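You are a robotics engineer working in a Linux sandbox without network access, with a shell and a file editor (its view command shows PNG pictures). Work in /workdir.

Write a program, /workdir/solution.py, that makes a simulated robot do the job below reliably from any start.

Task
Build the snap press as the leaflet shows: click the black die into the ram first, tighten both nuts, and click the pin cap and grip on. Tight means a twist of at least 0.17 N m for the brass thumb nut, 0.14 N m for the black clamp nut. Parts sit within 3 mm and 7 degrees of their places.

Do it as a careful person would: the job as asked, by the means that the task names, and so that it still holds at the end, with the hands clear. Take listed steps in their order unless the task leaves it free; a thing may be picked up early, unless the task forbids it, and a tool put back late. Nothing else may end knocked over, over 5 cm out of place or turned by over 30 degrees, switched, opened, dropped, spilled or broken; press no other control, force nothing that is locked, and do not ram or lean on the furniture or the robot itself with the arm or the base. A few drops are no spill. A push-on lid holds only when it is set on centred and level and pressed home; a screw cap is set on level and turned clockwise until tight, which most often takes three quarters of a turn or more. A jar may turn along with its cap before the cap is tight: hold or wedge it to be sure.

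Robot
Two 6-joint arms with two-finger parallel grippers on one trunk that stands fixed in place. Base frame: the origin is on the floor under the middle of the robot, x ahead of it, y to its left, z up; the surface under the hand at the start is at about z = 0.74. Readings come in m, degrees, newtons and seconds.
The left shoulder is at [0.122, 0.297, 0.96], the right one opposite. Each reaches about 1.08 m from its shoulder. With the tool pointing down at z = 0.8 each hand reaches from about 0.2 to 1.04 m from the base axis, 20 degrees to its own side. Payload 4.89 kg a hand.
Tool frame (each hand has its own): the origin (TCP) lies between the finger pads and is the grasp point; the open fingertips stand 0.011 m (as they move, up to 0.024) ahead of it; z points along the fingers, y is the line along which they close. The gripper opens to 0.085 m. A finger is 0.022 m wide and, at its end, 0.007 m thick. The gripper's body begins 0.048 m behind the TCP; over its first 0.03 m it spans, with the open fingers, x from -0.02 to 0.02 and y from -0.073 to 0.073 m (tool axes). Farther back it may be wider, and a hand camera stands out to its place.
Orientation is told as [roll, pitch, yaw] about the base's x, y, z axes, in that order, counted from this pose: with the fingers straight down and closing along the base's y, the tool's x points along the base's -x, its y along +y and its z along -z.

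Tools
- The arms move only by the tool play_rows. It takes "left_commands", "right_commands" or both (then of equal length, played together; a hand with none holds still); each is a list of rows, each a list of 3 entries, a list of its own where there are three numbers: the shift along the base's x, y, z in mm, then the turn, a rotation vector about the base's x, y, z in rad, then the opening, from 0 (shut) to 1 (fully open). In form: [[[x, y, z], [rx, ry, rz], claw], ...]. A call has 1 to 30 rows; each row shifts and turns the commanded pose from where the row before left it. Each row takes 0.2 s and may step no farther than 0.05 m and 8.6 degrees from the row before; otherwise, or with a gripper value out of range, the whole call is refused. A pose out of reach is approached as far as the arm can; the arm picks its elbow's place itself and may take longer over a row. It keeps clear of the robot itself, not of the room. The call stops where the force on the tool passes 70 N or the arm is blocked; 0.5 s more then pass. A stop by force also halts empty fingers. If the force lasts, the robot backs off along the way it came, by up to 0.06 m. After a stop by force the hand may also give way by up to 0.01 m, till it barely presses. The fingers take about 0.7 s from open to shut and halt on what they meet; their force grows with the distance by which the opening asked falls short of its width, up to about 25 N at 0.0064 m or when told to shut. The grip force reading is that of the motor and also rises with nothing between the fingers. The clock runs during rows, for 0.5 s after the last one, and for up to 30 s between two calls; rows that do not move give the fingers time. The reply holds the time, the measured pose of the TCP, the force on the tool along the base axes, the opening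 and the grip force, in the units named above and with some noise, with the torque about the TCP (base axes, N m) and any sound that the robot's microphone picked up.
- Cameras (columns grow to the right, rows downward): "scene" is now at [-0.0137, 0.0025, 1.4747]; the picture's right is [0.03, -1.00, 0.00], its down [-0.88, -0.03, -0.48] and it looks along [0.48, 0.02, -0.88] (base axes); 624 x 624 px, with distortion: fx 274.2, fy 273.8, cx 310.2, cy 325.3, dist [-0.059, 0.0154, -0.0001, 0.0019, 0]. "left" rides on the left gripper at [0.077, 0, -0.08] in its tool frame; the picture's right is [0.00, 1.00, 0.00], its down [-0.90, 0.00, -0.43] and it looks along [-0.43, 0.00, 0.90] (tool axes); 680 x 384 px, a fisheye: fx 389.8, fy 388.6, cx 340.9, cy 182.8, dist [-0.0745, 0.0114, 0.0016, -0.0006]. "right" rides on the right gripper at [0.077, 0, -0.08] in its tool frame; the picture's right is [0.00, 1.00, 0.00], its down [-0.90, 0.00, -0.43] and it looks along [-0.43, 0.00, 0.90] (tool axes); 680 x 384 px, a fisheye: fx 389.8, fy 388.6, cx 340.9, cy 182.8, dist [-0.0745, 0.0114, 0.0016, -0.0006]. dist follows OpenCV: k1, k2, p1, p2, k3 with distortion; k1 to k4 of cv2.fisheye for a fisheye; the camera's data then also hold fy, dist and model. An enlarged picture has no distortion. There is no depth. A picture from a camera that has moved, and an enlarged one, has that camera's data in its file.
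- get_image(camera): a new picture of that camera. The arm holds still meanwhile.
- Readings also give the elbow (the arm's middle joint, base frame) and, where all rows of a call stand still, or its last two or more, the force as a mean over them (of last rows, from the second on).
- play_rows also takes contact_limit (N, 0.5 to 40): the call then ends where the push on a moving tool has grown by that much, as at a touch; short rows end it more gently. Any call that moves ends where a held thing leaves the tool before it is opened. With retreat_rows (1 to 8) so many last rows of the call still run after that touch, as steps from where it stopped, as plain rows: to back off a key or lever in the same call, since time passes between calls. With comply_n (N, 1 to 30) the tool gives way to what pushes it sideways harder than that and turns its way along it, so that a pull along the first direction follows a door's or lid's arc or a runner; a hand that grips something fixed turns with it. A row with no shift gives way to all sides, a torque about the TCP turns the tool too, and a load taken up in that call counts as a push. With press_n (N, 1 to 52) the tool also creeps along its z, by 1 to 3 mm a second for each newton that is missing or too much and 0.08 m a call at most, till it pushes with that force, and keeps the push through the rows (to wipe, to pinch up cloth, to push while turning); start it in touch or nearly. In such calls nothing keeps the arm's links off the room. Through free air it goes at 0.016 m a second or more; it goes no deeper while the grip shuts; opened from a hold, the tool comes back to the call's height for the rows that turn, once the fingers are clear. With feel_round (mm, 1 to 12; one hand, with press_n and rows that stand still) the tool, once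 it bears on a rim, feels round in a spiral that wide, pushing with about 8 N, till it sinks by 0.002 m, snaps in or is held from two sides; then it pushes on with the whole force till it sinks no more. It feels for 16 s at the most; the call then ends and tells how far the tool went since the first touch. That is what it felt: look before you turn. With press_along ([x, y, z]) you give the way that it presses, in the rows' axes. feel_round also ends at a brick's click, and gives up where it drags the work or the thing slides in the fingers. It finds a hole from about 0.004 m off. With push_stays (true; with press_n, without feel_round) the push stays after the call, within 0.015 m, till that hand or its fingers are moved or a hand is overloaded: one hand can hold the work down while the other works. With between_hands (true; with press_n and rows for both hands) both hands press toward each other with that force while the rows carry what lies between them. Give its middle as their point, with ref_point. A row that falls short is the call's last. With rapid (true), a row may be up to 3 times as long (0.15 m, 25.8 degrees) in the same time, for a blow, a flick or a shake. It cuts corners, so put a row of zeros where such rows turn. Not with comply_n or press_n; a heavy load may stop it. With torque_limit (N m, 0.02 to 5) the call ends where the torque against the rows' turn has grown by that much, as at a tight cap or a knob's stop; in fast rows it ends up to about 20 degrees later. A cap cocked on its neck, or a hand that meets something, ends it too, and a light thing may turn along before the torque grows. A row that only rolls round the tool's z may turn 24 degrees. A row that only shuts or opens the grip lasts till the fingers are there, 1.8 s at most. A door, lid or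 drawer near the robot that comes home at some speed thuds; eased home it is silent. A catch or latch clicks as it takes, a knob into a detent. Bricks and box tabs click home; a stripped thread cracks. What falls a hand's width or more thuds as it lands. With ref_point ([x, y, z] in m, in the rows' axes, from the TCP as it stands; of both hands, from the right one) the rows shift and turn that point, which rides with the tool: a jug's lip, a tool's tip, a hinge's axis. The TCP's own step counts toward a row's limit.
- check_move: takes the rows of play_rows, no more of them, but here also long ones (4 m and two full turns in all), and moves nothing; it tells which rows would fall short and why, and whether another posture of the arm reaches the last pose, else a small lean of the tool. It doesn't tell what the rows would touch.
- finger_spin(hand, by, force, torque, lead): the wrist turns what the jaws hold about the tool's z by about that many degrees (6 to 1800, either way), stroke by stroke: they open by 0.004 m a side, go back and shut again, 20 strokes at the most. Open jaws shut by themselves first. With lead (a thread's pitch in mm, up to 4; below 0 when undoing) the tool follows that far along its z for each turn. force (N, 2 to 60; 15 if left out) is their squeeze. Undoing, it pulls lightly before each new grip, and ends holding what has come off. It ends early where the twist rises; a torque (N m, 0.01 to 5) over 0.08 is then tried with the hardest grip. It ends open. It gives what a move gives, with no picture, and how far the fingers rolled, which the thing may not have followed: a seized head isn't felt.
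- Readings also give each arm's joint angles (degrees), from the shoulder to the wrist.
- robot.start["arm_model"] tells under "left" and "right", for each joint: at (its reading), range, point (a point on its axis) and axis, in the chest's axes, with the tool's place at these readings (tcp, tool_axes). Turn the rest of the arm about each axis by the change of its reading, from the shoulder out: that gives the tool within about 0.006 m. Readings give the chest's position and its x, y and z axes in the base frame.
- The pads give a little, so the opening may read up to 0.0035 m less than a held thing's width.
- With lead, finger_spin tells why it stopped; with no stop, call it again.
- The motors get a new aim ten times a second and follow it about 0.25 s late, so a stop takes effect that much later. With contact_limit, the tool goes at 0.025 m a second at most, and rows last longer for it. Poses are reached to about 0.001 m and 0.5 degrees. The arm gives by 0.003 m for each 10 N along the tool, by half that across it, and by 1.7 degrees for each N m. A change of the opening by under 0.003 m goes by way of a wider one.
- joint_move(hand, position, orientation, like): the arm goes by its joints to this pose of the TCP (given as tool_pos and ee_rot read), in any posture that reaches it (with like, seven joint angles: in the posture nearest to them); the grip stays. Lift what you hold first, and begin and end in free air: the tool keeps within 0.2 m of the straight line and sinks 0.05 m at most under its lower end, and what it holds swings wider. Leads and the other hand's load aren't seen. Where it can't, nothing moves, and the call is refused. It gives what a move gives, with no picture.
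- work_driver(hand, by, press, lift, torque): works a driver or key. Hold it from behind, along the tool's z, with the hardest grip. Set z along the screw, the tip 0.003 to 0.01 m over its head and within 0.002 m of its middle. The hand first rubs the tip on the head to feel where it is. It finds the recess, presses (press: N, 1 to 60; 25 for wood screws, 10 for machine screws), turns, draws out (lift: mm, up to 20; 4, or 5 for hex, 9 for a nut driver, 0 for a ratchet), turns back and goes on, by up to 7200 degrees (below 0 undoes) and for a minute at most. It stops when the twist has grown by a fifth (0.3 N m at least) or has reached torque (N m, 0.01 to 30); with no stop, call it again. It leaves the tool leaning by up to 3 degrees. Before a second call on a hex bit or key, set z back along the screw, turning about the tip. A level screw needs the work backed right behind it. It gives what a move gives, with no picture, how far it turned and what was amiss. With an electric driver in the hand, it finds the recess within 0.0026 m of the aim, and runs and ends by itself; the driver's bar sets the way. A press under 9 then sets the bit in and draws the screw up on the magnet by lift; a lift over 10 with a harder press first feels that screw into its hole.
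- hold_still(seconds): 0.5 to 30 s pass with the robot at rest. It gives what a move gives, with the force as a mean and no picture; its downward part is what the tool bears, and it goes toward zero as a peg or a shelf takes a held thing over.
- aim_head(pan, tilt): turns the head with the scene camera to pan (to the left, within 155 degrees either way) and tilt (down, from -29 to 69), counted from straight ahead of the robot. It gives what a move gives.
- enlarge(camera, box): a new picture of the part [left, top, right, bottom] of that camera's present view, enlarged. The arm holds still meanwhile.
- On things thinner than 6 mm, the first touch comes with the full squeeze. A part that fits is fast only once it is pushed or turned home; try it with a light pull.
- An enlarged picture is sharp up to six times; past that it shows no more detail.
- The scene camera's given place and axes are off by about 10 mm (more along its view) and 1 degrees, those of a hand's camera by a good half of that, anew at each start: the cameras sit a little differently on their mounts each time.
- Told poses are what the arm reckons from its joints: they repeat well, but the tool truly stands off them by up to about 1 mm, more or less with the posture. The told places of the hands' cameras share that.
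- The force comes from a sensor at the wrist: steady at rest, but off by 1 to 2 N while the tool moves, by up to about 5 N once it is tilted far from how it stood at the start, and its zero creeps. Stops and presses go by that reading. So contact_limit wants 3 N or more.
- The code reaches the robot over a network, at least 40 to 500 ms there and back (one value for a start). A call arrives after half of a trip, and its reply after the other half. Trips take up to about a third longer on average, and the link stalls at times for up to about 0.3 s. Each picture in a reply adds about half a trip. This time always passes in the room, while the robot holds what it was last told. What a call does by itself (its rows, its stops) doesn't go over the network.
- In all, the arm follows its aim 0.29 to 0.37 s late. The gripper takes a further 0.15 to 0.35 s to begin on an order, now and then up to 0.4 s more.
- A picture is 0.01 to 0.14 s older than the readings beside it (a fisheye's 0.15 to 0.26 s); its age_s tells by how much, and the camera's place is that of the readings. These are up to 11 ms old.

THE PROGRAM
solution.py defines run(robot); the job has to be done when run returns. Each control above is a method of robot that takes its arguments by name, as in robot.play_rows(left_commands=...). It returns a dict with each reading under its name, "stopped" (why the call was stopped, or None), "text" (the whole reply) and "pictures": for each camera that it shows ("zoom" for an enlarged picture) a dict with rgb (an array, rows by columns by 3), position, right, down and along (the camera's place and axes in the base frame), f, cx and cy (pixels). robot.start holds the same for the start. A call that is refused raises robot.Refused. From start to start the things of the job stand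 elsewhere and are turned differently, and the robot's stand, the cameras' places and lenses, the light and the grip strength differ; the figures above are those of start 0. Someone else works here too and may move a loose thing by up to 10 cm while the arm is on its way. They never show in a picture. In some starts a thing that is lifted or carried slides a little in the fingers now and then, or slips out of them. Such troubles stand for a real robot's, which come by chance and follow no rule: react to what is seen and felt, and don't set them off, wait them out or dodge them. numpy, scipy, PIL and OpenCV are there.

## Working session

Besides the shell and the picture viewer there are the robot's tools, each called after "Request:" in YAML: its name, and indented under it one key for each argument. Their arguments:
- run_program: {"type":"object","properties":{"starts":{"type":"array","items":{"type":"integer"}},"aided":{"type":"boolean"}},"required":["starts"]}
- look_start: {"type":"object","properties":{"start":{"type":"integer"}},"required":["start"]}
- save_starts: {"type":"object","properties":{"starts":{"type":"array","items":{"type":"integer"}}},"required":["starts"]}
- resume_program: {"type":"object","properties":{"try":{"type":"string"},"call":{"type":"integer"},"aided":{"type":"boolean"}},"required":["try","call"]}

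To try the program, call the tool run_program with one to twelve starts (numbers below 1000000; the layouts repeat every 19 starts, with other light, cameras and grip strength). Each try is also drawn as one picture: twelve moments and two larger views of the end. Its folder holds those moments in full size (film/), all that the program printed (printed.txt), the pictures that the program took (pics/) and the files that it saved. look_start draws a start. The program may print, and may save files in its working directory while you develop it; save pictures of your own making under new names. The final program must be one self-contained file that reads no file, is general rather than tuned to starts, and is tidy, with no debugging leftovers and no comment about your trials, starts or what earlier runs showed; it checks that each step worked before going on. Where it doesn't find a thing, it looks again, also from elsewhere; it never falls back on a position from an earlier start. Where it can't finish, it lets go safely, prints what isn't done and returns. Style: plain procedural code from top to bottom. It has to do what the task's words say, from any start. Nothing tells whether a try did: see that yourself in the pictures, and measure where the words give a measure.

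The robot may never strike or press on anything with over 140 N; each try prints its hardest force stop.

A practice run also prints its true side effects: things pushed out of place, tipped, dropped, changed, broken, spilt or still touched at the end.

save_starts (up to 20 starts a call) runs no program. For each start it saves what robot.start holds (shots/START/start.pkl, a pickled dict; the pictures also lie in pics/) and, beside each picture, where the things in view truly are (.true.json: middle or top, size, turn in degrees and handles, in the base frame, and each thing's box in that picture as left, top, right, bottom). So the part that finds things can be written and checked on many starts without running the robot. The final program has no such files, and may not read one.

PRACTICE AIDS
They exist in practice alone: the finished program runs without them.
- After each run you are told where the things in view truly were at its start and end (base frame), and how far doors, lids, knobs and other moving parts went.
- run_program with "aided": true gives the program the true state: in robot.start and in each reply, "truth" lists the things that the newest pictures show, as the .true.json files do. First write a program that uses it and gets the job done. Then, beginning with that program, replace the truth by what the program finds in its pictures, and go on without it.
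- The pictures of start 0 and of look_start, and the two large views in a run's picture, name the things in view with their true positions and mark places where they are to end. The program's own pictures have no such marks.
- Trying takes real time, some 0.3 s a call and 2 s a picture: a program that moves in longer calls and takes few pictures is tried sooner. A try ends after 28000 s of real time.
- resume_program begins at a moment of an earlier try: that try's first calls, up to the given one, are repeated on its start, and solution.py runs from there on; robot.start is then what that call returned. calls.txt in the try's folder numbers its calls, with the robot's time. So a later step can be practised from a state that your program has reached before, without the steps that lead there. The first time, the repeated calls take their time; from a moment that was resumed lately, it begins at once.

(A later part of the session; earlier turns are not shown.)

```bash
cd /workdir && cat src/40_arm.py src/50_survey.py
```

```text
# ---------------------------------------------------------------- the arms and the room they need

def arm_sizes(model, chest):
    point, axis = np.array(model["point"]) * 1000, np.array(model["axis"])
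    span = lambda i, j: np.linalg.norm(np.cross(point[j] - point[i], axis[1]))
    return dict(base=point[0] + chest, aside=abs((point[5] - point[0]) @ axis[1]), upper=span(1, 3), fore=span(3, 4),
                wrist=np.linalg.norm(point[6] - point[5] - axis[6] * ((point[6] - point[5]) @ axis[6])),
                tool=abs((np.array(model["tcp"]) * 1000 - point[5]) @ axis[6]))


def posture(hand, T):
    """For tool poses (..., 4, 4): how many degrees the joints have to spare, the last joint's angle, and balls along the arm."""
    arm, mirror = S["arm"][hand], np.array([1, -SIDE[hand], 1])
    x, z = T[..., :3, 0] * mirror, T[..., :3, 2] * mirror
    w = (T[..., :3, 3] - arm["base"]) * mirror - arm["tool"] * z
    far = np.hypot(w[..., 0], w[..., 1])
    pan = np.arctan2(w[..., 1], w[..., 0]) - np.arcsin(np.minimum(arm["aside"] / far, 1))
    out = np.stack([np.cos(pan), np.sin(pan), 0 * pan], -1)
    n = np.cross(Z, out)
    a = unit(np.cross(n, z))
    w1 = w + arm["wrist"] * a - arm["aside"] * n
    reach = np.linalg.norm(w1, axis=-1)
    elbow = np.arccos(np.clip((reach ** 2 - arm["upper"] ** 2 - arm["fore"] ** 2) / (2 * arm["upper"] * arm["fore"]), -1, 1))
    lift = np.arctan2((w1 * out).sum(-1), w1[..., 2]) - np.arctan2(arm["fore"] * np.sin(elbow), arm["upper"] + arm["fore"] * np.cos(elbow))
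    last = np.degrees(np.arctan2((np.cross(a, x) * z).sum(-1), (a * x).sum(-1)))
    nod, twist = wrap(np.degrees(np.arctan2((z * out).sum(-1), z[..., 2]) - lift - elbow) - 45), np.degrees(np.arcsin((z * n).sum(-1)))
    spare = np.min([np.degrees(elbow) - 16, 158 - np.degrees(elbow), nod + 135, 70 - twist, twist + 56, 172 - abs(last),
                    (far - arm["aside"] - 25) / 2, np.degrees(lift) + 50], axis=0)
    bend = arm["upper"] * (np.sin(lift)[..., None] * out + np.cos(lift)[..., None] * Z)
    balls = np.stack([w + 55 * z, w, w + 50 * a, w + 100 * a, w1 + 65 * n, w1, 0.85 * w1 + 0.15 * bend, 0.7 * w1 + 0.3 * bend], -2)
    balls = balls * mirror + arm["base"]
    trunk, shoulder = (np.linalg.norm(balls[..., :2] - at, axis=-1).min(-1) for at in (0, S["arm"][OTHER[hand]]["base"][:2]))
    return np.min([spare, (trunk - 135) / 2, (shoulder - 305) / 2], axis=0), last, balls


def tip(opening):
    """How far the fingertips stand ahead of the TCP."""
    return np.sqrt(57.15 ** 2 - (opening / 2 - 5.1) ** 2) - 32.6


def gripper(opening):
    """Boxes (low, high corners) round the half of the gripper with y > 0; the first one is the pad."""
    g, t = opening / 2, tip(opening)
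    return np.array([[[-11, g, t - 37.5], [11, g + 7, t]], [[-9.5, g, t - 34], [9.5, g + 14, t - 6]],
                     [[-14, g, t - 42], [14, g + 17, t - 33]], [[-17, g, t - 56], [17, min(g + 39, 77), t - 41]],
                     [[-20, min(g, 12), -50], [20, min(g + 48, 77), t - 55]], [[-20, 0, -96], [20, min(g + 58, 75), -48]],
                     [[-38, 0, -150], [38, 38, -100]], [[-57, 0, -122], [-28, 18, -80]], [[38, 0, -130], [64, 10, -108]],
                     [[60, 0, -118], [101, 22, -81]]])


def finger_mesh(hand, T):
    """Triangles round the fingers with the tool at T, to tell what they hide."""
    boxes = gripper(max(opening_of(hand), S["width"][hand]) + 0.4)[:6]
    sides = [box(low[0], high[0], *sorted(side * np.array([low[1], high[1]])), low[2], high[2]) for low, high in boxes for side in (1, -1)]
    return apply(T, join(*sides)["tri"])


def corners(low, high):
    return np.stack([np.where([i & 1, i & 2, i & 4], high, low) for i in range(8)], -2).reshape(-1, 3)


def box_gap(points, low, high):
    """The least distance from any of the points to any of the boxes."""
    if not len(points):
        return 99.0
    gap = np.maximum(np.maximum(low[:, None] - points, points - high[:, None]), 0)
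    return np.sqrt(np.einsum("bpi,bpi->bp", gap, gap).min())


def floor(points, rim=1):
    """The height of the board, or of the table beside it, under the points."""
    local = apply(inv(S["press"]), points)
    return S["press"][2, 3] - 9.0 * ((abs(local[..., 0] + 30) > 140 + rim) | (abs(local[..., 1]) > 430 + rim))


def headroom(T, opening, count):
    """How far the gripper's first count boxes, or all but its pads, are above the board or table, for tool poses (..., 4, 4)."""
    boxes = gripper(opening)[:count] if count else gripper(opening)[1:]
    points = corners(boxes[:, 0], boxes[:, 1])
    points = np.vstack([points, points * [1, -1, 1]]) @ np.swapaxes(T[..., :3, :3], -1, -2) + T[..., None, :3, 3]
    return (points[..., 2] - floor(points)).min(-1)


def arm_cloud(hand, T, opening):
    """Points on the gripper and the wrist with the tool at T, and on what the hand holds."""
    half = np.vstack([np.stack(np.meshgrid(*[np.linspace(a, b, int((b - a) / 12) + 2) for a, b in zip(low, high)]), -1).reshape(-1, 3)
                      for low, high in gripper(opening)])
    balls = posture(hand, T)[2][:, None] + 55 * unit(np.random.default_rng(0).normal(size=(80, 3)))
    load = [apply(T @ H, PARTS[name]["cloud"]) for name, H in filter(None, [S["held"][hand]])]
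    return np.vstack([apply(T, half), apply(T, half * [1, -1, 1]), balls.reshape(-1, 3)] + load)


def obstacles(*but, hand=None):
    """Points on everything that stands on the table, but for the named parts, and on a hand (by default the one that has to stay)."""
    clouds = [apply(S["press"], S["fixed"]), S["stand"]] + [apply(T, S["paper"]) for T in S["leaflets"]]
    clouds += [arm_cloud(h, tool(h), opening_of(h)) for h in filter(None, [hand or S["busy"]])]
    return np.vstack(clouds + [apply(T, PARTS[name]["cloud"]) for name, T in S["at"].items() if name not in but])


def clearance(hand, T, opening, cloud, load=None):
    """The least gap between the cloud and the gripper, the wrist and a load given as (part's name, its pose in the tool)."""
    local = apply(inv(T), cloud)
    local = local[(np.abs(local - [20, 0, -55]) < [115, 110, 130]).all(1)]
    local[:, 1] = np.abs(local[:, 1])
    boxes = gripper(opening)
    gap = box_gap(local, boxes[:, 0], boxes[:, 1])
    balls = posture(hand, T)[2]
    tall = cloud[cloud[:, 2] > balls[:, 2].min() - 95][::3]
    gap = min(gap, box_gap(tall, balls, balls) - 62 if len(tall) else 99, balls[:, 2].min() - S["press"][2, 3] - 62)
    if load:
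        shape, P = PARTS[load[0]], T @ load[1]
        lowest = apply(P, corners(shape["low"], shape["high"]))[:, 2].min() - S["press"][2, 3]
        gap = min(gap, lowest, box_gap(apply(inv(P), cloud), shape["low"][None], shape["high"][None]))
    return gap


# ---------------------------------------------------------------- moving

def order(name, **arguments):
    reply = getattr(S["robot"], name)(**arguments)
    if "left_tool_pos" in reply:
        S["reading"] = reply
    for sound in re.findall("snap|pop", str(reply.get("heard"))):
        S["clicked"] = sound == "snap"
    return reply


def tool(hand):
    roll_pitch_yaw = Rotation.from_euler("xyz", S["reading"][hand + "_ee_rot"], degrees=True)
    return pose(np.array(S["reading"][hand + "_tool_pos"]) * 1000, roll_pitch_yaw.as_matrix() @ DOWN)


def opening_of(hand):
    return S["reading"][hand + "_opening"] * 1000


def force_on(hand):
    return np.array(S["reading"].get(hand + "_mean force", S["reading"][hand + "_ft_force"]), float)


def rows_along(hand, path, stride=np.inf, twist=np.inf):
    rows, last = [], S["aim"][hand]
    for T in path:
        shift, spin = T[:3, 3].round(1) - last[:3, 3].round(1), rotvec(T[:3, :3] @ last[:3, :3].T)
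        n = int(max(np.linalg.norm(shift) / stride, np.degrees(np.linalg.norm(spin)) / twist)) + 1
        steps = np.diff(np.outer(np.arange(n + 1) / n, shift).round(1), axis=0).round(1)
        rows += [[step.tolist(), (spin / n).tolist(), S["claw"][hand] / 85] for step in steps]
        last = T
    return rows


def play(hand, path, stride=45, twist=8.4, rest=1, **options):
    """Moves the tool through the poses and stays there for rest rows; returns the last reply."""
    rows = rows_along(hand, path + path[-1:] * rest, stride, twist)
    for i in range(0, len(rows), 30):
        reply = order("play_rows", **{hand + "_commands": rows[i:i + 30]}, **options)
        if reply["stopped"]:
            break
    S["aim"][hand] = tool(hand) if reply["stopped"] else path[-1]
    return reply


def set_claw(hand, opening):
    S["claw"][hand] = float(np.clip(opening, 0, 85))
    return play(hand, [S["aim"][hand]], rest=0)


def shift_by(hand, by, stride=15, **options):
    return play(hand, [shifted(S["aim"][hand], by)], stride, **options)


def move_both(by):
    """Shifts both tools at once, each by its own step, and lets them come to rest."""
    goals = {hand: shifted(S["aim"][hand], by[hand]) for hand in HANDS}
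    reply = order("play_rows", **{hand + "_commands": rows_along(hand, [goals[hand]] * 3) for hand in HANDS})
    S["aim"] = {hand: tool(hand) for hand in HANDS} if reply["stopped"] else goals


def settle(hand, goal, way):
    """Brings the held part to where the tool pose goal puts it, coming to it along the way that it is to go on."""
    name, H = S["held"][hand]
    for _ in range(3):
        play(hand, [shifted(goal, -3 * way), shifted(goal, -1.5 * way), goal], stride=10, twist=3, rest=2)
        S["aim"][hand] = tool(hand)
        if np.linalg.norm(np.cross(box_of(name, tool(hand) @ H) - box_of(name, goal @ H), way), axis=1).max() < 0.5:
            break


def between(hand, A, B, long_way, bowed):
    """Poses from A to B, with the tool's lean and its turn about the vertical changing evenly."""
    lean = [rotvec(swing(-Z, T[:3, 2])) for T in (A, B)]
    yaw = [heading(-Rotation.from_rotvec(-v).apply(T[:3, 0])) for v, T in zip(lean, (A, B))]
    sweep = wrap(yaw[1] - yaw[0])
    sweep -= 360 * np.sign(sweep) * long_way
    base = S["arm"][hand]["base"]
    a, b = A[:3, 3] - base, B[:3, 3] - base
    n = int(max(np.linalg.norm(b - a) / 30, abs(sweep) / 16, np.degrees(np.linalg.norm(lean[1] - lean[0])) / 8)) + 1
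    path = []
    for s in np.arange(1, n + 1) / n:
        place = a + s * (b - a)
        if bowed:
            far = (1 - s) * np.hypot(*a[:2]) + s * np.hypot(*b[:2])
            place = far * level(heading(a) + s * wrap(heading(b) - heading(a))) + place[2] * Z
        path.append(pose(base + place, Rotation.from_rotvec(lean[0] + s * (lean[1] - lean[0])).as_matrix() @ turn(Z, yaw[0] + s * sweep) @ DOWN))
    return path


def reachable(hand, path):
    """Asks the robot whether the arm gets along the path without meeting the robot itself."""
    kept = [path[i] for i in np.unique(np.linspace(len(path) - 1, 0, min(len(path), 24)).astype(int))]
    try:
        return "fall short" not in order("check_move", **{hand + "_commands": rows_along(hand, kept)})["text"]
    except S["robot"].Refused:
        return False


def column(T, a, b):
    """T at heights from a, which is left out, to b."""
    return [shifted(T, (h - T[2, 3]) * Z) for h in np.linspace(a, b, int(abs(b - a) / 30 + 0.999) + 1)[1:]]


def routes(hand, goal, cloud):
    """Clear ways from here to the goal, the plainest first: straight up or down, across, and straight down or up."""
    start, load = S["aim"][hand], S["held"][hand]
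    opening, (low, top) = max(S["claw"][hand], opening_of(hand)), sorted([start[2, 3], goal[2, 3]])
    for height in [top, *np.arange(top + 22, S["press"][2, 3] + 420, 22), *np.arange(top - 40, low, -40)]:
        A, B = shifted(start, (height - start[2, 3]) * Z), shifted(goal, (height - goal[2, 3]) * Z)
        first, last = column(start, start[2, 3], height), column(goal, height, goal[2, 3])
        free = [A] + first * bool(height < start[2, 3]) + last * bool(height < goal[2, 3])
        margin = 14 if first or last else min(14, clearance(hand, A, opening, cloud, load) - 1, clearance(hand, B, opening, cloud, load) - 1)
        for long_way, bowed in ((0, 0), (1, 0), (0, 1), (1, 1)):
            over = between(hand, A, B, long_way, bowed)
            spare, roll, _ = posture(hand, np.array([start] + first + over + last))
            if spare[1:].min() < min(-2, spare[0] - 1) or np.abs(np.diff(roll)).max() > 90:
                continue
            if all(clearance(hand, T, opening, cloud, load) >= max(margin, 3) for T in free + over) \
                    and all(clearance(hand, T, opening, cloud) > 0.5 for T in first + last):
                yield first + [A] * bool(first) + over + [B] * bool(last) + last
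                break


def travel(hand, goal):
    """Takes the hand to the goal, clear of everything; False if there is no way."""
    load = S["held"][hand]
    cloud = obstacles(hand=OTHER[hand])
    for _, path in zip(range(3), routes(hand, goal, cloud)):
        if reachable(hand, path):
            for leg in (path, [goal]):
                stopped = play(hand, leg, stride=32 if load else 45, rest=2)["stopped"]
                S["aim"][hand], miss = tool(hand), np.linalg.norm(tool(hand)[:3, 3] - goal[:3, 3])
                if stopped or miss > 20:
                    break
                if miss < 5:
                    return True
            raise RuntimeError(f"the {hand} hand stopped on its way: {stopped or 'it fell short'}")
    return False


def edge_away(hand):
    """Moves a hand that is hemmed in a little way, to where it has most room; False if it cannot."""
    start, cloud, opening = S["aim"][hand], obstacles(hand=OTHER[hand]), max(S["claw"][hand], opening_of(hand))
    room = lambda T: min(clearance(hand, T, opening, cloud, S["held"][hand]), 10 * posture(hand, T)[0] + 20)
    best = room(start), None
    for way in [Z, -start[:3, 2]] + [unit(level(yaw) + up * Z) for yaw in range(0, 360, 45) for up in (0, 0.7)]:
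        gaps = [room(shifted(start, by * way)) for by in (0, 10, 25, 45, 70)]
        if min(gaps) > min(gaps[0], 6) - 1 and gaps[-1] > best[0]:
            best = gaps[-1], way
    return best[1] is not None and not shift_by(hand, 70 * best[1], 20)["stopped"]


def get_to(hand, goal):
    """As travel, if need be after edging away or by a detour; a goal with no way to it is barred to the planner."""
    inward = unit((S["arm"][hand]["base"] - goal[:3, 3]) * [1, 1, 0])
    detours = shifted(goal, 110 * inward + 60 * Z), pose([440, SIDE[hand] * 300, S["press"][2, 3] + 340], DOWN)
    if travel(hand, goal) or (edge_away(hand) and travel(hand, goal)) or any(travel(hand, T) and travel(hand, goal) for T in detours):
        return True
    S["barred"].append((hand, goal))
    return False


def can_finish(hand, goal):
    """Whether the arm gets the last bit of the way, straight to the goal; if not, the goal is barred."""
    if reachable(hand, between(hand, S["aim"][hand], goal, False, False)):
        return True
    S["barred"].append((hand, goal))
    return False


def go(hand, goal):
    if not get_to(hand, goal):
        raise RuntimeError(f"the {hand} hand finds no clear way")


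def park(hand):
    """Takes a hand out of the way of the other one and of the scene camera."""
    goal = pose([480, SIDE[hand] * 690, S["press"][2, 3] + 340], DOWN)
    if hand != S["busy"] and np.linalg.norm(tool(hand)[:3, 3] - goal[:3, 3]) > 20:
        go(hand, goal)


# ---------------------------------------------------------------- taking pictures

def told_pose(picture):
    u, _, v = np.linalg.svd(np.array([picture["right"], picture["down"], picture["along"]], float).T)
    return pose(np.array(picture["position"], float) * 1000, u @ v)


def view_of(camera, picture):
    """A picture with its camera's corrected pose and, for a hand's camera, the pose of the tool."""
    told = told_pose(picture)
    view = dict(camera=camera, rgb=picture["rgb"], told=told, T=told @ S["fix"][camera], soft=[], model=picture.get("model"),
                dist=picture.get("dist"), f=picture["f"], fy=picture.get("fy", picture["f"]), cx=picture["cx"] - 0.5, cy=picture["cy"] - 0.5)
    if camera in HANDS:
        off = inv(tool(camera) @ S["mount"][camera]) @ told
        S["mount"][camera] = S["mount"][camera] @ nudged(np.eye(4), 0.15 * np.r_[off[:3, 3], rotvec(off[:3, :3])])
        view["tool"] = told @ inv(S["mount"][camera])
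    return view


def whole_view(camera):
    S["lens"][camera] = view_of(camera, order("get_image", camera=camera)["pictures"][camera])
    return dict(S["lens"][camera], soft=[])


def lens_at(camera, T=None):
    """The camera's whole view, without a new picture, as it is now or with the tool at T."""
    told = S["lens"][camera]["told"] if camera == "scene" else (tool(camera) if T is None else T) @ S["mount"][camera]
    return dict(S["lens"][camera], T=told @ S["fix"][camera])


def close_view(camera, points, margin=8):
    """An enlarged picture that takes in the points."""
    lens = lens_at(camera)
    h, w = lens["rgb"].shape[:2]
    uv = project(lens, points).clip(0, [w, h])
    half = np.clip(np.ptp(uv, axis=0).max() / 2 + margin, w / 12, h / 2)
    u, v = ((uv.min(0) + uv.max(0)) / 2).clip(half, [w - half, h - half])
    reply = order("enlarge", camera=camera, box=[int(u - half), int(v - half), int(u - half) + int(2 * half), int(v - half) + int(2 * half)])
    return view_of(camera, reply["pictures"]["zoom"])


def viewpoint(hand, target, distance, yaw, slant):
    """The tool pose from which its camera looks at the target, heading yaw, slant degrees off the vertical."""
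    mount = S["mount"][hand]
    R = turn(Z, yaw) @ turn(Y, angle(mount[:3, 2], Z) - slant) @ DOWN
    return pose(target - R @ (mount[:3, 3] + distance * mount[:3, 2]), R)


def begin(robot):
    start = robot.start
    S.clear()
    S.update(robot=robot, reading=start, at={}, leaflets=[], mat={}, held=dict.fromkeys(HANDS), width=dict.fromkeys(HANDS, 0),
             press=pose([500, 0, TABLE + 9]), grasps={}, idle={}, taken={}, barred=[], busy=None, clicked=False, looks=0,
             fix={camera: np.eye(4) for camera in HANDS + ("scene",)})
    S["aim"] = {hand: tool(hand) for hand in HANDS}
    S["claw"] = {hand: min(opening_of(hand), 85) for hand in HANDS}
    S["arm"] = {hand: arm_sizes(start["arm_model"][hand], np.array(start["chest position"]) * 1000) for hand in HANDS}
    S["mount"] = {hand: inv(tool(hand)) @ told_pose(start["pictures"][hand]) for hand in HANDS}
    S["lens"] = {camera: view_of(camera, picture) for camera, picture in start["pictures"].items()}
    rim = BOARD["point"][BOARD["point"][:, 2] > -0.1][::2]
    S["paper"], S["stand"] = surface(LEAFLET, 14), surface(STAND, 20)
    S["fixed"] = np.vstack([surface(FRAME, 3.5), surface(FITTINGS, 3.0), rim])




# ---------------------------------------------------------------- where the board and the cameras really are

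def tint(view, points):
    """The middling colour at those of the points that the view takes in."""
    uv = project(view, points)
    return np.median(sample(view["rgb"], uv[inside(view, uv)][None])[0], axis=0)


def mat_points():
    x, y = np.meshgrid(np.arange(-160, 101, 17), np.arange(-420, 421, 17))
    return apply(S["press"], np.stack([x, y, 0 * x], -1)[abs(y) > 75])


def fixtures(view, P, lines=True):
    things = np.vstack([FRAME["tri"], FITTINGS["tri"]])
    return [(view, FRAME, P, None), (view, FITTINGS, P, apply(P, FRAME["tri"])),
            (view, GRID if lines else BOARD, P, apply(P, things))]


def refixed(view, fix):
    return dict(view, T=view["told"] @ fix)


def find_board(view):
    """The rough pose of the press, from the green of its board."""
    best, start = (-np.inf, None), S["press"]
    for yaw in range(-30, 31, 2):
        P = pose(start[:3, 3], turn(Z, yaw))
        x, y = np.meshgrid(np.arange(-500, 501, 5.0), np.arange(-850, 851, 5.0))
        r, g, b = np.moveaxis(np.log(sample(view["rgb"], project(view, apply(P, np.stack([x, y, 0 * x], -1)))) + 6.0), 2, 0)
        green = (g - r).clip(-0.3, 0.45)
        inner, outer = cv2.blur(green, (57, 173)), cv2.blur(green, (65, 181))
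        score = (inner - (outer * 65 * 181 - inner * 57 * 173) / (65 * 181 - 57 * 173))[86:-86, 28:-28]
        at = np.unravel_index(score.argmax(), score.shape)
        if score[at] > best[0]:
            best = score[at], P @ pose([x[86:, 28:][at] + 30, y[86:, 28:][at], 0])
    if best[0] < 0.1:
        raise RuntimeError("the kit's board is not in sight")
    return best[1]


def align_scene(views, reaches, lines):
    """Corrects the scene camera's pose by the board and the frame; returns the corrected views."""
    fix, aim = S["fix"]["scene"], pose(apply(inv(views[0]["told"] @ S["fix"]["scene"]), S["press"][:3, 3]))
    fixed = lambda x: fix @ nudged(aim, x) @ inv(aim)
    x = adjust(lambda x: [item for view in views for item in fixtures(refixed(view, fixed(x)), S["press"], lines)],
               [15, 15, 20, 0.03, 0.03, 0.03], reaches)
    S["fix"]["scene"] = fixed(x)
    return [refixed(view, fixed(x)) for view in views]


def find_leaflet(view):
    """The pose of the leaflet that stands behind the board, from its white face; None if none shows."""
    P = S["press"]
    paper = (hue(view, "steel") > 0.3) | (view["rgb"].min(2) > 235)
    paper = cv2.morphologyEx(paper.astype(np.uint8), cv2.MORPH_OPEN, np.ones((3, 3)))
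    paper = cv2.morphologyEx(paper, cv2.MORPH_CLOSE, np.ones((25, 25))).astype(np.float32)
    y, up = np.meshgrid(np.arange(-250, 251, 10.0) + 5, np.arange(-35, 100, 10.0))
    face = np.stack([up * np.where(up > 0, 97 / 265, 1), y, up.clip(0)], -1).reshape(-1, 3)
    sign = np.where((abs(y) < 210) & (up > 0), 1.0, -1.0).ravel()
    guesses = [P @ pose([x, side, -9], turn(Z, yaw)) for x in range(115, 260, 8) for side in range(-200, 201, 10) for yaw in range(-24, 25, 3)]
    scores = np.array([(sample(paper, project(view, apply(T, face))[None])[0] - 0.5) @ sign / len(sign) for T in guesses])
    if scores.max() < 0.2:
        return None
    moved = lambda x: nudged(guesses[scores.argmax()], [x[0], x[1], 0, 0, 0, x[2]] * np.ones(6))
    return moved(adjust(lambda x: [(view, LEAFLET, moved(x), apply(P, FRAME["tri"]))], [8, 8, 0.05], (6, 4, 2)))


def move_world(P):
    """Takes P as the press's pose, and everything that was found beside the press along with it."""
    change = P @ inv(S["press"])
    told = S["lens"]["scene"]["told"]
    S["fix"]["scene"] = inv(told) @ change @ told @ S["fix"]["scene"]
    S.update(press=P, at={name: change @ T for name, T in S["at"].items()}, leaflets=[change @ T for T in S["leaflets"]])


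def align_hands(views, board_known):
    """Finds how the hands' cameras sit on their mounts, and where the press stands, from views of the frame and the board's lines."""
    P, centre, fix = S["press"], apply(S["press"], [0, 0, 15]), dict(S["fix"])
    press = lambda x: nudged(P, np.r_[x[:3], 0, 0, x[3]])
    fixes = lambda x: {hand: nudged(fix[hand], x[4 + 6 * i:10 + 6 * i]) for i, hand in enumerate(HANDS)}
    spread = np.array(([0.3, 0.3, 0.3, 0.001] if board_known else [20, 20, 5, 0.03]) + [5, 5, 12, 0.012, 0.012, 0.012] * 2)
    seen = []
    for view in views:
        if inside(view, project(view, centre), 40):
            _, _, slide = scan(view, FRAME, "blue", S["fixed"][np.abs(S["fixed"][:, 1]) < 61], [P], centre, 60, 55)[0]
            seen.append((view, project(view, centre) + slide))
    misses = lambda x: np.concatenate([x / spread] + [
        (project(refixed(view, fixes(x)[view["camera"]]), apply(press(x), [0, 0, 15])) - uv) / 3 for view, uv in seen])
    x = least_squares(misses, np.zeros(16), x_scale=spread, loss="soft_l1").x
    for reaches, lines in (((10, 7, 5), False), ((5, 3, 2, 1.5, 1, 1), True)):
        staged = lambda x: [item for view in views for item in fixtures(refixed(view, fixes(x)[view["camera"]]), press(x), lines)]
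        x = adjust(staged, spread, reaches, x, 400)
    move_world(press(x))
    S["fix"].update(fixes(x))
    return min(np.concatenate([support(*item, 0.6) for item in fixtures(refixed(view, S["fix"][view["camera"]]), S["press"])[::2]]).mean()
               for view in views)
```

```bash
cd /workdir && cat src/55_find.py src/60_plan.py
```

```text
# ---------------------------------------------------------------- finding parts

def middle(name, T):
    return apply(T, PARTS[name]["centre"])


def grounded(name, T, eye):
    """T slid along the line of sight till the part rests on the board or table."""
    ray = middle(name, T) - eye
    for _ in range(2):
        points = apply(T, PARTS[name]["skin"])
        least, most = ((points[:, 2] - floor(points, rim)).min() for rim in (3, -3))
        T = shifted(T, -ray * (max(least, 0) + min(most, 0)) / ray[2])
    return T


def tipped(name, T):
    """T tipped as a flat-footed part would lie where it reaches over the board's edge."""
    points, centre = apply(T, PARTS[name]["skin"]), middle(name, T)
    if PARTS[name]["spins"] or np.ptp(floor(points)) < 1:
        return T
    faces = ConvexHull(points - np.outer(floor(points), Z)).equations
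    faces = faces[faces[:, 2] < -0.8]
    under = faces[np.argmin((faces[:, :2] @ centre[:2] + faces[:, 3]) / faces[:, 2])]
    return turned(T, swing(under[:3], -Z), centre)


def may_lean(name, T):
    """Whether the part lies over the board's edge or against one of its fittings."""
    points = apply(T, PARTS[name]["skin"])
    heights = np.r_[floor(points, 3), floor(points, -3)]
    low, high = points.min(0)[None], points.max(0)[None]
    return np.ptp(heights) > 1 or box_gap(apply(S["press"], S["fixed"][S["fixed"][:, 2] > 3]), low, high) < 4


def nearest_rest(name, T):
    """The least rotation that would lay the part in one of its resting poses."""
    down = -T[2, :3]
    ways = PARTS[name]["rests"]
    if PARTS[name]["spins"]:
        ways = [turn(Z, heading(down)) @ way for way in ways]
    return swing(T[:3, :3] @ min(ways, key=lambda way: angle(way, down)), -Z)


def fit(views, name, T, spread, reaches, screens=None):
    """The pose near T that fits the views best; spread is how far off T may be, in mm and degrees about the base's axes."""
    centre = pose(middle(name, T))
    moved = lambda x: nudged(centre, x) @ inv(centre) @ T
    spread = np.r_[spread[:3], np.radians(spread[3:])]
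    return moved(adjust(lambda x: [(view, PARTS[name]["shape"], moved(x), screens) for view in views], spread, reaches))


def likeness(view, name, T, screens=None, loose=False):
    """About 1 where the picture shows the part at T, and under 0.5 where it does not."""
    info, centre = PARTS[name], middle(name, T)
    scale = pixels_per_mm(view, centre)
    edges = support(view, info["shape"], T, screens, 0.3 + 0.35 / scale + 0.3 * (name == "spring")).mean()
    small = cropped(view, project(view, centre), (1.4 * info["size"] + 6) * scale, min(1, 45 / info["size"] / scale))
    body, colour = silhouette(small, info["shape"], T), hue(small, info["colour"])
    free = np.ones_like(body) if screens is None else 1 - silhouette(small, dict(tri=screens), np.eye(4))
    halo = (cv2.dilate(body, np.ones((11, 11))) - cv2.dilate(body, np.ones((3, 3)))) * free
    filled, spilt, clear = ((c * mask).sum() / (mask.sum() + 1) for c, mask in ((colour, body * free), (colour, halo), (hue(small, "ground"), halo)))
    shown = inside(view, project(view, apply(T, info["skin"]))).mean()
    score = edges + 0.4 * (min(filled * (2.5 if info["colour"] == "steel" else 1.2), 1) - 1.5 * spilt) - loose * max(0.45 - clear, 0)
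    return score * min(shown + 0.15, 1)


def fit_loose(view, name, T, lean, screens):
    """The likeness and the pose of the best fit near T of a part that lies loose, and may lean by about so many degrees."""
    info, eye = PARTS[name], view["T"][:3, 3]
    coarse, rise = max(info["size"] / 11, 2), 0 if info["spins"] else 0.01 * lean * info["size"]
    for reaches in ((coarse, coarse, coarse * 0.6), (coarse * 0.6, 1, 0.8, 0.6)):
        T = fit([view], name, grounded(name, T, eye), [5, 5, 0.3 + rise, lean, lean, 10], reaches, screens)
    T = grounded(name, T, eye) if rise < 1 else T
    tilt = np.degrees(np.linalg.norm(rotvec(nearest_rest(name, T))))
    return likeness(view, name, T, screens, True) - min(tilt, 10) * 0.008, T


def identify(view, name, uv, window, screens=None, guess=None):
    """The likeness and the pose of the best fit of a loose part near the pixel uv; guess is how it lay before."""
    info, eye = PARTS[name], view["T"][:3, 3]
    centred = lambda R, at: grounded(name, pose(spot_at(view, at, S["press"][2, 3]) - R @ info["centre"], R), eye)
    laid = lambda down, yaw: grounded(name, tipped(name, centred(turn(Z, yaw) @ swing(down, -Z), uv)), eye)
    yaws = range(0, 360, 12 if info["spins"] else 8)
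    kinds = [[laid(down, yaw) for yaw in ([0] if info["spins"] and abs(down[2]) > 0.99 else yaws)] for down in info["rests"]]
    if info["spins"] and any(may_lean(name, T) for kind in kinds for T in kind[::6]):
        kinds.append([centred(turn(Z, yaw) @ turn(Y, tilt), uv) for tilt in (20, 42, 65, 115, 140) for yaw in yaws[::2]])
    kind_of = {id(T): k for k, kind in enumerate(kinds) for T in kind}
    ranked = scan(view, info["shape"], info["colour"], info["cloud"], sum(kinds, []), middle(name, kinds[0][0]), info["size"], window)
    tried, fits = [], [(-1, kinds[0][0])]
    for rough, T, slide in ranked:
        kind, axes = kind_of[id(T)], T[:3, 2:3] if info["spins"] else T[:3, :3]
        alike = [other for k, other in tried if k == kind]
        if rough > ranked[0][0] - 0.2 and len(alike) < 3 - (len(tried) > 4) * 2 and all(np.abs(axes - other).max() > 0.3 for other in alike):
            tried.append((kind, axes))
            T = centred(T[:3, :3], uv + slide)
            fits.append(fit_loose(view, name, T, 15 if kind == len(info["rests"]) else 7 if may_lean(name, T) else 0.2, screens))
    if guess is not None:
        fits += [fit_loose(view, name, guess, lean, screens) for lean in (0.2, 7)]
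    worth = lambda found: found[0] + 0.08 * (guess is not None and apart(name, found[1], guess) < 8)
    for score, T in sorted(fits, key=worth)[:-3:-1]:
        if not info["spins"] and score > 0.45 and max(found[0] for found in fits) < 1.05 and may_lean(name, T):
            starts = [tipped(name, turned(T, nearest_rest(name, T), middle(name, T)))]
            starts += [turned(T, turn(level(yaw), 12), middle(name, T)) for yaw in range(0, 360, 60)]
            fits += [fit_loose(view, name, start, 7, screens) for start in starts]
    return max(fits, key=worth)


def blobs(view, colour, known):
    """The middles, in pixels, and the areas, in square mm, of the patches of a colour outside the known mask."""
    scale = pixels_per_mm(view, spot_at(view, np.array(view["rgb"].shape[1::-1]) / 2, S["press"][2, 3]))
    disc = lambda mm: cv2.getStructuringElement(cv2.MORPH_ELLIPSE, (int(mm * scale) | 1,) * 2)
    mask = (hue(view, colour) > 0.5).astype(np.uint8) * (1 - cv2.dilate(known, disc(4)))
    if colour == "steel":
        mask = cv2.morphologyEx(mask, cv2.MORPH_CLOSE, disc(2.5))
    mask = cv2.morphologyEx(cv2.morphologyEx(mask, cv2.MORPH_OPEN, disc(3.5)), cv2.MORPH_CLOSE, disc(7))
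    _, _, stats, middles = cv2.connectedComponentsWithStats(mask)
    return [(uv, area / scale ** 2) for uv, area in zip(middles[1:], stats[1:, 4]) if area > 30 * scale ** 2]


def search(view, names, screens=None):
    """Looks for the named parts in an enlarged picture; returns the pose of each that it finds."""
    things = [(FRAME, S["press"]), (FITTINGS, S["press"])] + [(LEAFLET, T) for T in S["leaflets"]]
    things += [(PARTS[name]["shape"], T) for name, T in S["at"].items() if name not in names]
    things += [(dict(tri=screens), np.eye(4))] * (screens is not None)
    known, found = np.max([silhouette(view, *thing) for thing in things], axis=0), {}
    for colour in sorted({PARTS[name]["colour"] for name in names}):
        kin, spots = [name for name in names if PARTS[name]["colour"] == colour], blobs(view, colour, known)
        scores, poses = np.zeros((len(kin), len(spots))), {}
        for i, j in np.ndindex(scores.shape):
            info, (uv, area) = PARTS[kin[i]], spots[j]
            share = area / np.sort(info["high"] - info["low"])[1:].prod()
            if (0.02 if colour == "steel" else 0.1) < share < 3.5:
                window = info["size"] * (0.9 if colour == "steel" or share < 0.35 else 0.45)
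                scores[i, j], poses[i, j] = identify(view, kin[i], uv, window, screens)
        for i, j in sorted(zip(*linear_sum_assignment(scores * (scores > 0.68), maximize=True)), key=lambda ij: -scores[ij]):
            if scores[i, j] > 0.68 and not any(overlap(kin[i], poses[i, j], *other) for other in found.items()):
                found[kin[i]] = poses[i, j]
    return found


def overlap(name, T, other, U):
    """Whether two parts at these poses would take up the same room."""
    near = lambda a, A, b, B: np.linalg.norm(apply(A, PARTS[a]["cloud"]) - middle(b, B), axis=1).min() < 12
    return near(name, T, other, U) or near(other, U, name, T)


def screens_for(view, *but):
    """The triangles of all that may hide something in the view: the frame, the fingers and every part but the named ones."""
    things = [(PARTS[name]["shape"], T) for name, T in dict(S["at"], frame=S["press"]).items() if name not in but] + [(FITTINGS, S["press"])]
    tri = [apply(T, shape["tri"]) for shape, T in things]
    for hand, load in S["held"].items():
        T = view["tool"] if hand == view["camera"] else tool(hand)
        tri.append(finger_mesh(hand, T))
        if load and load[0] not in but:
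            tri.append(apply(T @ load[1], PARTS[load[0]]["shape"]["tri"]))
    tri = np.vstack(tri)
    uv = project(view, tri)
    return tri[(uv.max(1) > 0).all(1) & (uv.min(1) < view["rgb"].shape[1::-1]).all(1)]


def scene_tiles():
    """Enlarged pictures from the scene camera that cover the board and the table around it."""
    return [close_view("scene", apply(S["press"], corners([x - 150, y - 145, 0], [x + 150, y + 145, 40])), 2)
            for x in (-140, 160) for y in (420, 140, -140, -420)]


def take_stock(view, names):
    """Looks for the named parts in a view, twice, as one part may hide another; returns those not found."""
    for _ in range(2):
        found = search(view, names, screens_for(view, *names)) if names else {}
        S["at"].update(found)
        names = [name for name in names if name not in found]
        if not found:
            break
    return names


def take_viewpoint(hand, target, distance, yaws, slants):
    """Takes the hand's camera to the first place that it reaches of those from which it sees the target so; False if there is none."""
    cloud = obstacles(hand=OTHER[hand])
    for T in (viewpoint(hand, target, distance, yaw, slant) for slant in slants for yaw in yaws):
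        if posture(hand, T)[0] > 3 and clearance(hand, T, 85, cloud) > 20 and travel(hand, T):
            set_claw(hand, 85)
            return True
    return False


def wide_view(hand):
    return close_view(hand, apply(tool(hand), corners([-200, -200, 81], [200, 200, 81])))


def seek(names):
    """Finds the named parts anew: with the scene camera, then with each hand's camera from several places."""
    for name in names:
        S["at"].pop(name, None)
    free = [hand for hand in HANDS if not S["held"][hand]]
    for hand in free:
        park(hand)
    names = take_stock(plan_view(scene_tiles(), [-285, -560], [300, 560], 1.6), names)
    for x, y in ((-170, 350), (-170, 90), (90, 350), (90, 130), (-60, 540), (-60, 230)):
        for hand in free:
            target = apply(S["press"], [x, SIDE[hand] * y, 0])
            yaws = heading(target - S["arm"][hand]["base"]) + np.array([0, 45, -45, 90, -90, 135, -135])
            if names and take_viewpoint(hand, target, 360, yaws, (8, 20, 32)):
                names = take_stock(wide_view(hand), names)
                park(hand)
    if names:
        raise RuntimeError("not found: " + ", ".join(names))


def locate(names):
    """Seeks those of the named parts whose places are not known."""
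    if set(names) - set(S["at"]):
        seek([name for name in names if name not in S["at"]])


def survey():
    """Finds the board, the leaflet and every part, and how the three cameras really sit."""
    for hand in HANDS:
        park(hand)
    order("aim_head", pan=0, tilt=56)
    S["press"] = find_board(whole_view("scene"))
    sight = S["press"][:3, 3] - S["lens"]["scene"]["T"][:3, 3]
    order("aim_head", pan=float(heading(sight)), tilt=float(90 - angle(sight, -Z)))
    view = whole_view("scene")
    S["press"] = find_board(view)
    for depth in (0, 30, -30):
        S["fix"]["scene"] = pose([0, 0, depth])
        view, = align_scene([view], (20, 14, 10, 7, 5, 4, 3), False)
        tiles = align_scene(scene_tiles(), (5, 3, 2, 1), True)
        if np.concatenate([support(*fixtures(tile, S["press"])[2], 0.6) for tile in tiles]).mean() > 0.6:
            break
    else:
        raise RuntimeError("the board does not look as it should")
    plan = plan_view(tiles, [-285, -560], [300, 560], 1.6)
    S["mat"]["scene"] = tint(plan, mat_points())
    S["leaflets"] = [T for T in [find_leaflet(plan)] if T is not None]
    S["at"] = {name: S["press"] @ T for name, T in CRADLED.items()}
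    missing = take_stock(plan, [name for name in PARTS if name not in (*CRADLED, "frame", "ram with die")])
    views = []
    for hand in HANDS:
        set_claw(hand, 85)
        for y, yaw, slant, distance in ((110, 0, 8, 400), (50, -80, 25, 340), (40, 0, 45, 330), (50, 80, 22, 340)):
            if travel(hand, viewpoint(hand, apply(S["press"], [-40, SIDE[hand] * y, 0]), distance, SIDE[hand] * yaw, slant)):
                views.append(wide_view(hand))
                S["mat"].setdefault(hand, tint(views[-1], mat_points()))
        park(hand)
    if len(S["mat"]) < 3 or align_hands(views, False) < 0.25:
        raise RuntimeError("the hands' cameras do not make out the frame")
    if missing:
        attempt(lambda: seek(missing))


# ---------------------------------------------------------------- choosing grasps

def grasps(name):
    """The ways to hold a part: tool poses in the part's axes, the part's widths there, and how poor each hold is."""
    if name not in S["grasps"]:
        info, found = PARTS[name], []
        for (width, points, axes), lean in ((hold, lean) for hold in info["holds"] for lean in range(0, 360, 15)):
            endwise = info["spins"] and axes[2, 2] < 0.5
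            if endwise and lean:
                continue
            R, reach, boxes = axes @ turn(Y, lean), tip(width), gripper(width + 2.4)
            spots, cloud, centre, options = points @ turn(Y, lean), info["cloud"] @ R, info["centre"] @ R, []
            low, high = spots.min(0), spots.max(0)
            step = max(3, (high[0] - low[0]) / 9)
            sideways = int(((high[0] - low[0]) / 2 + 7) / step)
            for x in (low[0] + high[0]) / 2 + step * np.arange(-sideways, sideways + 1):
                for z in np.arange(low[2] + 4, high[2] + 11, max(1.5, (high[2] - low[2]) / 12)) - reach:
                    on = spots[(abs(spots[:, 0] - x) < 10.5) & (abs(spots[:, 2] - z - reach + 18.5) < 17.5)]
                    if len(on) > 6:
                        mid = on.mean(0)
                        spread = np.sqrt(((on - mid) ** 2).sum(1).mean())
                        strain = info["grams"] * np.linalg.norm((centre - mid)[::2]) / (spread + 1) / 1000
                        depth = z + reach - mid[2]
                        options.append((0.6 * max(4.5 - spread, 0) + strain + ((mid[0] - x) / 9) ** 2 + 0.5 * max(5.5 - depth, 0) + 0.02 * depth, x, z))
            for cost, x, z in options:
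                local = cloud - [x, low[1], z]
                local[:, 1] = abs(local[:, 1])
                if cost < 4 and box_gap(local, boxes[:2, 0], boxes[:2, 1]) > 0.8 and box_gap(local, boxes[2:, 0], boxes[2:, 1]) > 3:
                    flips = (0,) if info["spins"] and not endwise else (0, 180)
                    found += [(pose(R @ [x, low[1], z], R @ turn(Z, flip)), width, cost + endwise) for flip in flips]
        S["grasps"][name] = [np.array(column) for column in zip(*found)]
    return S["grasps"][name]


def station(name, T, cloud, hands=HANDS, way=None, suits=None, extra=0.0):
    """What each hand and grasp costs with the part at T: lying loose, or in its place, which it enters along way (in mm).

    suits(tool poses, grasps) adds a cost of its own. The gaps to the cloud are looked into later, for the best ones only.
    """
    G, widths, _ = grasps(name)
    spins = np.array([T])
    if PARTS[name]["spins"]:
        T = T @ pose(axes=turn(Z, heading(T[2, :2]) * (abs(T[2, 2]) < 0.9999)))
        spins = np.array([T @ pose(axes=turn(Z, a)) for a in range(0, 360, 15)])
    down, askew = (np.einsum("sj,gj->gs", spins[:, 2, :3], G[:, :3, i]) for i in (2, 1))
    g, s = np.nonzero((down < -0.45) & (abs(askew) < 0.24) if way is None else (down < 0.1) & ((abs(askew) < 0.4) | (name == "lever")))
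    W = spins[s] @ G[g]
    base = (np.degrees(np.arccos(np.clip(-down[g, s], -1, 1))) / 42) ** 2 + 3 * abs(askew[g, s]) + extra
    for width in np.unique(widths):
        same = widths[g] == width
        room = np.minimum(headroom(W[same], width, 2), headroom(W[same], width + 9, None) - 2)
        base[same] += np.where(room < 1.2, np.inf, 0.3 * np.maximum(3 - room, 0))
    base = base + (suits(W, G[g]) if suits else 0)
    g, s, W, base = (a[np.isfinite(base)] for a in (g, s, W, base))
    cost = np.full((2, len(G), len(spins)), np.inf, np.float32)
    for hand in hands:
        spare, last, balls = posture(hand, W)
        spare = np.min([spare, posture(hand, W + pose(60 * Z) - np.eye(4))[0], (balls[..., 2].min(-1) - S["press"][2, 3] - 70) / 2], axis=0)
        over = np.maximum(-SIDE[hand] * W[:, 1, 3], -SIDE[hand] * balls[:, 1, 1])
        strained = np.maximum(25 - spare, 0) * 0.04 + np.maximum(10 - spare, 0) * 0.2 + (last / 150) ** 2 * 0.5 + np.maximum(over - 120, 0) / 70
        cost[HANDS.index(hand), g, s] = base + np.where((spare < 2) | (over > 330), np.inf, strained)
    aside = apply(inv(S["press"]), middle(name, T))[1]
    return dict(spins=spins, cost=cost, best=cost.min(2), cloud=cloud, way=way, sure={}, across=np.where([[aside < 85], [aside > -85]], np.inf, 0))


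def backed(W, by):
    return shifted(W, -by * W[:3, 2])


def look_into(name, place, h, g):
    """Adds the cost of tight gaps for a grasp's best turn at a station; True if that had been done already."""
    s = place["cost"][h, g].argmin()
    if (h, g, s) in place["sure"]:
        return True
    G, widths, _ = grasps(name)
    W, way = place["spins"][s] @ G[g], place["way"]
    if way is None:
        poses, opening, least = [W, backed(W, 14), backed(W, 35), backed(W, HOVER), shifted(W, 15 * Z), shifted(W, 45 * Z)], widths[g] + 7, 1.3
    else:
        poses, opening, least = [W, shifted(W, -way / 2), shifted(W, -way), backed(W, 14), backed(W, 35)], widths[g] + 8, 0.8
    gap = 99
    for T in poses:
        gap = min(gap, clearance(HANDS[h], T, opening, place["cloud"]))
        if gap < least or posture(HANDS[h], T)[0] < 1:
            gap = -np.inf
            break
    alike = lambda T: np.linalg.norm((T - W)[:3, 3]) < 130 and np.linalg.norm((T - W)[:3, :3]) < 0.7
    if gap > 0 and (clearance(HANDS[h], W, widths[g], place["cloud"]) < least or any(hand == HANDS[h] and alike(T) for hand, T in S["barred"])):
        gap = -np.inf
    place["sure"][h, g, s] = W
    place["cost"][h, g, s] += 0.15 * max(3 + 7 * (way is None) - gap, 0) + 0.5 * max(5 * (way is None) - gap, 0) if gap > 0 else np.inf
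    place["best"][h, g] = place["cost"][h, g].min()
    return False


def free_spots(name, cloud):
    """The roomiest places on the board, two on each side of the frame, not far from the middle of the robot."""
    local = apply(inv(S["press"]), cloud)
    tall = cKDTree(local[local[:, 2] > 2, :2])
    margin = min(PARTS[name]["size"], 45) + 14
    x, y = np.meshgrid(np.arange(-170 + margin, 111 - margin, 10), np.arange(-430 + margin, 431 - margin, 10))
    spots = np.c_[x.ravel(), y.ravel()]
    room = tall.query(spots)[0]
    world = apply(S["press"], np.c_[spots, 0 * room])
    worth = np.minimum(room, 100) - 0.1 * np.linalg.norm(world[:, :2] - [470, 0], axis=1)
    chosen = []
    for side in (1, -1, 1, -1):
        chosen.append(world[np.where(side * spots[:, 1] > 90, worth, -np.inf).argmax()])
        worth[np.linalg.norm(world - chosen[-1], axis=1) < 130] = -np.inf
    return chosen


def resting(name, spot, down, yaw):
    R = turn(Z, yaw) @ swing(down, -Z)
    T = pose(spot - R @ PARTS[name]["centre"], R)
    return shifted(T, (spot[2] - apply(T, PARTS[name]["skin"])[:, 2].min()) * Z)


def stopovers(name, cloud, hands, downs=None, drop=0):
    """Stations at which the part can be set down on the board, or let go of drop mm above it."""
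    info, places = PARTS[name], []
    tall = cKDTree(cloud[cloud[:, 2] > S["press"][2, 3] + 2, :2])
    for spot in free_spots(name, cloud):
        for down in downs or info["rests"]:
            upright = info["spins"] and abs(down[2]) > 0.99
            for yaw in [0] if upright else range(0, 360, 30):
                T = resting(name, spot, down, yaw)
                points = apply(T, info["skin"])
                foot = points[points[:, 2] < spot[2] + 0.7]
                tippy = (middle(name, T)[2] - spot[2]) / max(np.ptp(foot[:, :2], axis=0).max(), 1)
                if tippy < 3 and tall.query(points[:, :2])[0].min() > 14 and floor(points, -8).min() > spot[2] - 1:
                    places.append(station(name, shifted(T, drop * Z), cloud, hands, extra=0.3 * tippy + 0.3 * (info["spins"] and not upright)))
    return places


def plan(name, goals, hands, own_side=False):
    """The first leg of the best way to take a part to one of the goal stations, with up to two stopovers.

    With own_side, the last leg begins on its hand's side of the frame.
    Returns the hand, the grasp's number, the tool's poses at both ends and whether the leg ends at a goal; None if there is no way.
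    """
    cloud, poor = obstacles(name), grasps(name)[2]
    start, stops, drops = station(name, S["at"][name], cloud, hands), [], [0, 6]
    leaving = lambda place, layers, k: place["best"] + poor + layers[k] + (place["across"] if own_side and k == 0 else 0)
    for _ in range(6000):
        arrivals = [np.array([goal["best"] for goal in goals])]
        layers = [arrivals[0].min(0)]
        for k in range(2 * bool(stops)):
            arrivals.append(np.array([stop["best"] + leaving(stop, layers, k).min() + 2.5 for stop in stops]))
            layers.append(arrivals[-1].min(0))
        total = np.array([leaving(start, layers, k) for k in range(len(layers))])
        depth, h, g = np.unravel_index(total.argmin(), total.shape)
        if drops and np.isfinite(start["best"]).any() and total.min() > (7 if len(drops) == 2 else 40):
            stops = stopovers(name, cloud, hands, drop=drops.pop(0))
            continue
        if not np.isfinite(total.min()):
            break
        legs = [(start, h, g)]
        for k in range(depth, -1, -1):
            place = (stops if k else goals)[arrivals[k][:, h, g].argmin()]
            legs.append((place, h, g))
            if k:
                h, g = np.unravel_index(leaving(place, layers, k - 1).argmin(), place["best"].shape)
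                legs.append((place, h, g))
        if all([look_into(name, *leg) for leg in legs]):
            ends = [place["sure"][h, g, place["cost"][h, g].argmin()] for place, h, g in legs[:2]]
            return HANDS[legs[0][1]], legs[0][2], ends[0], ends[1], depth == 0
    return None
```

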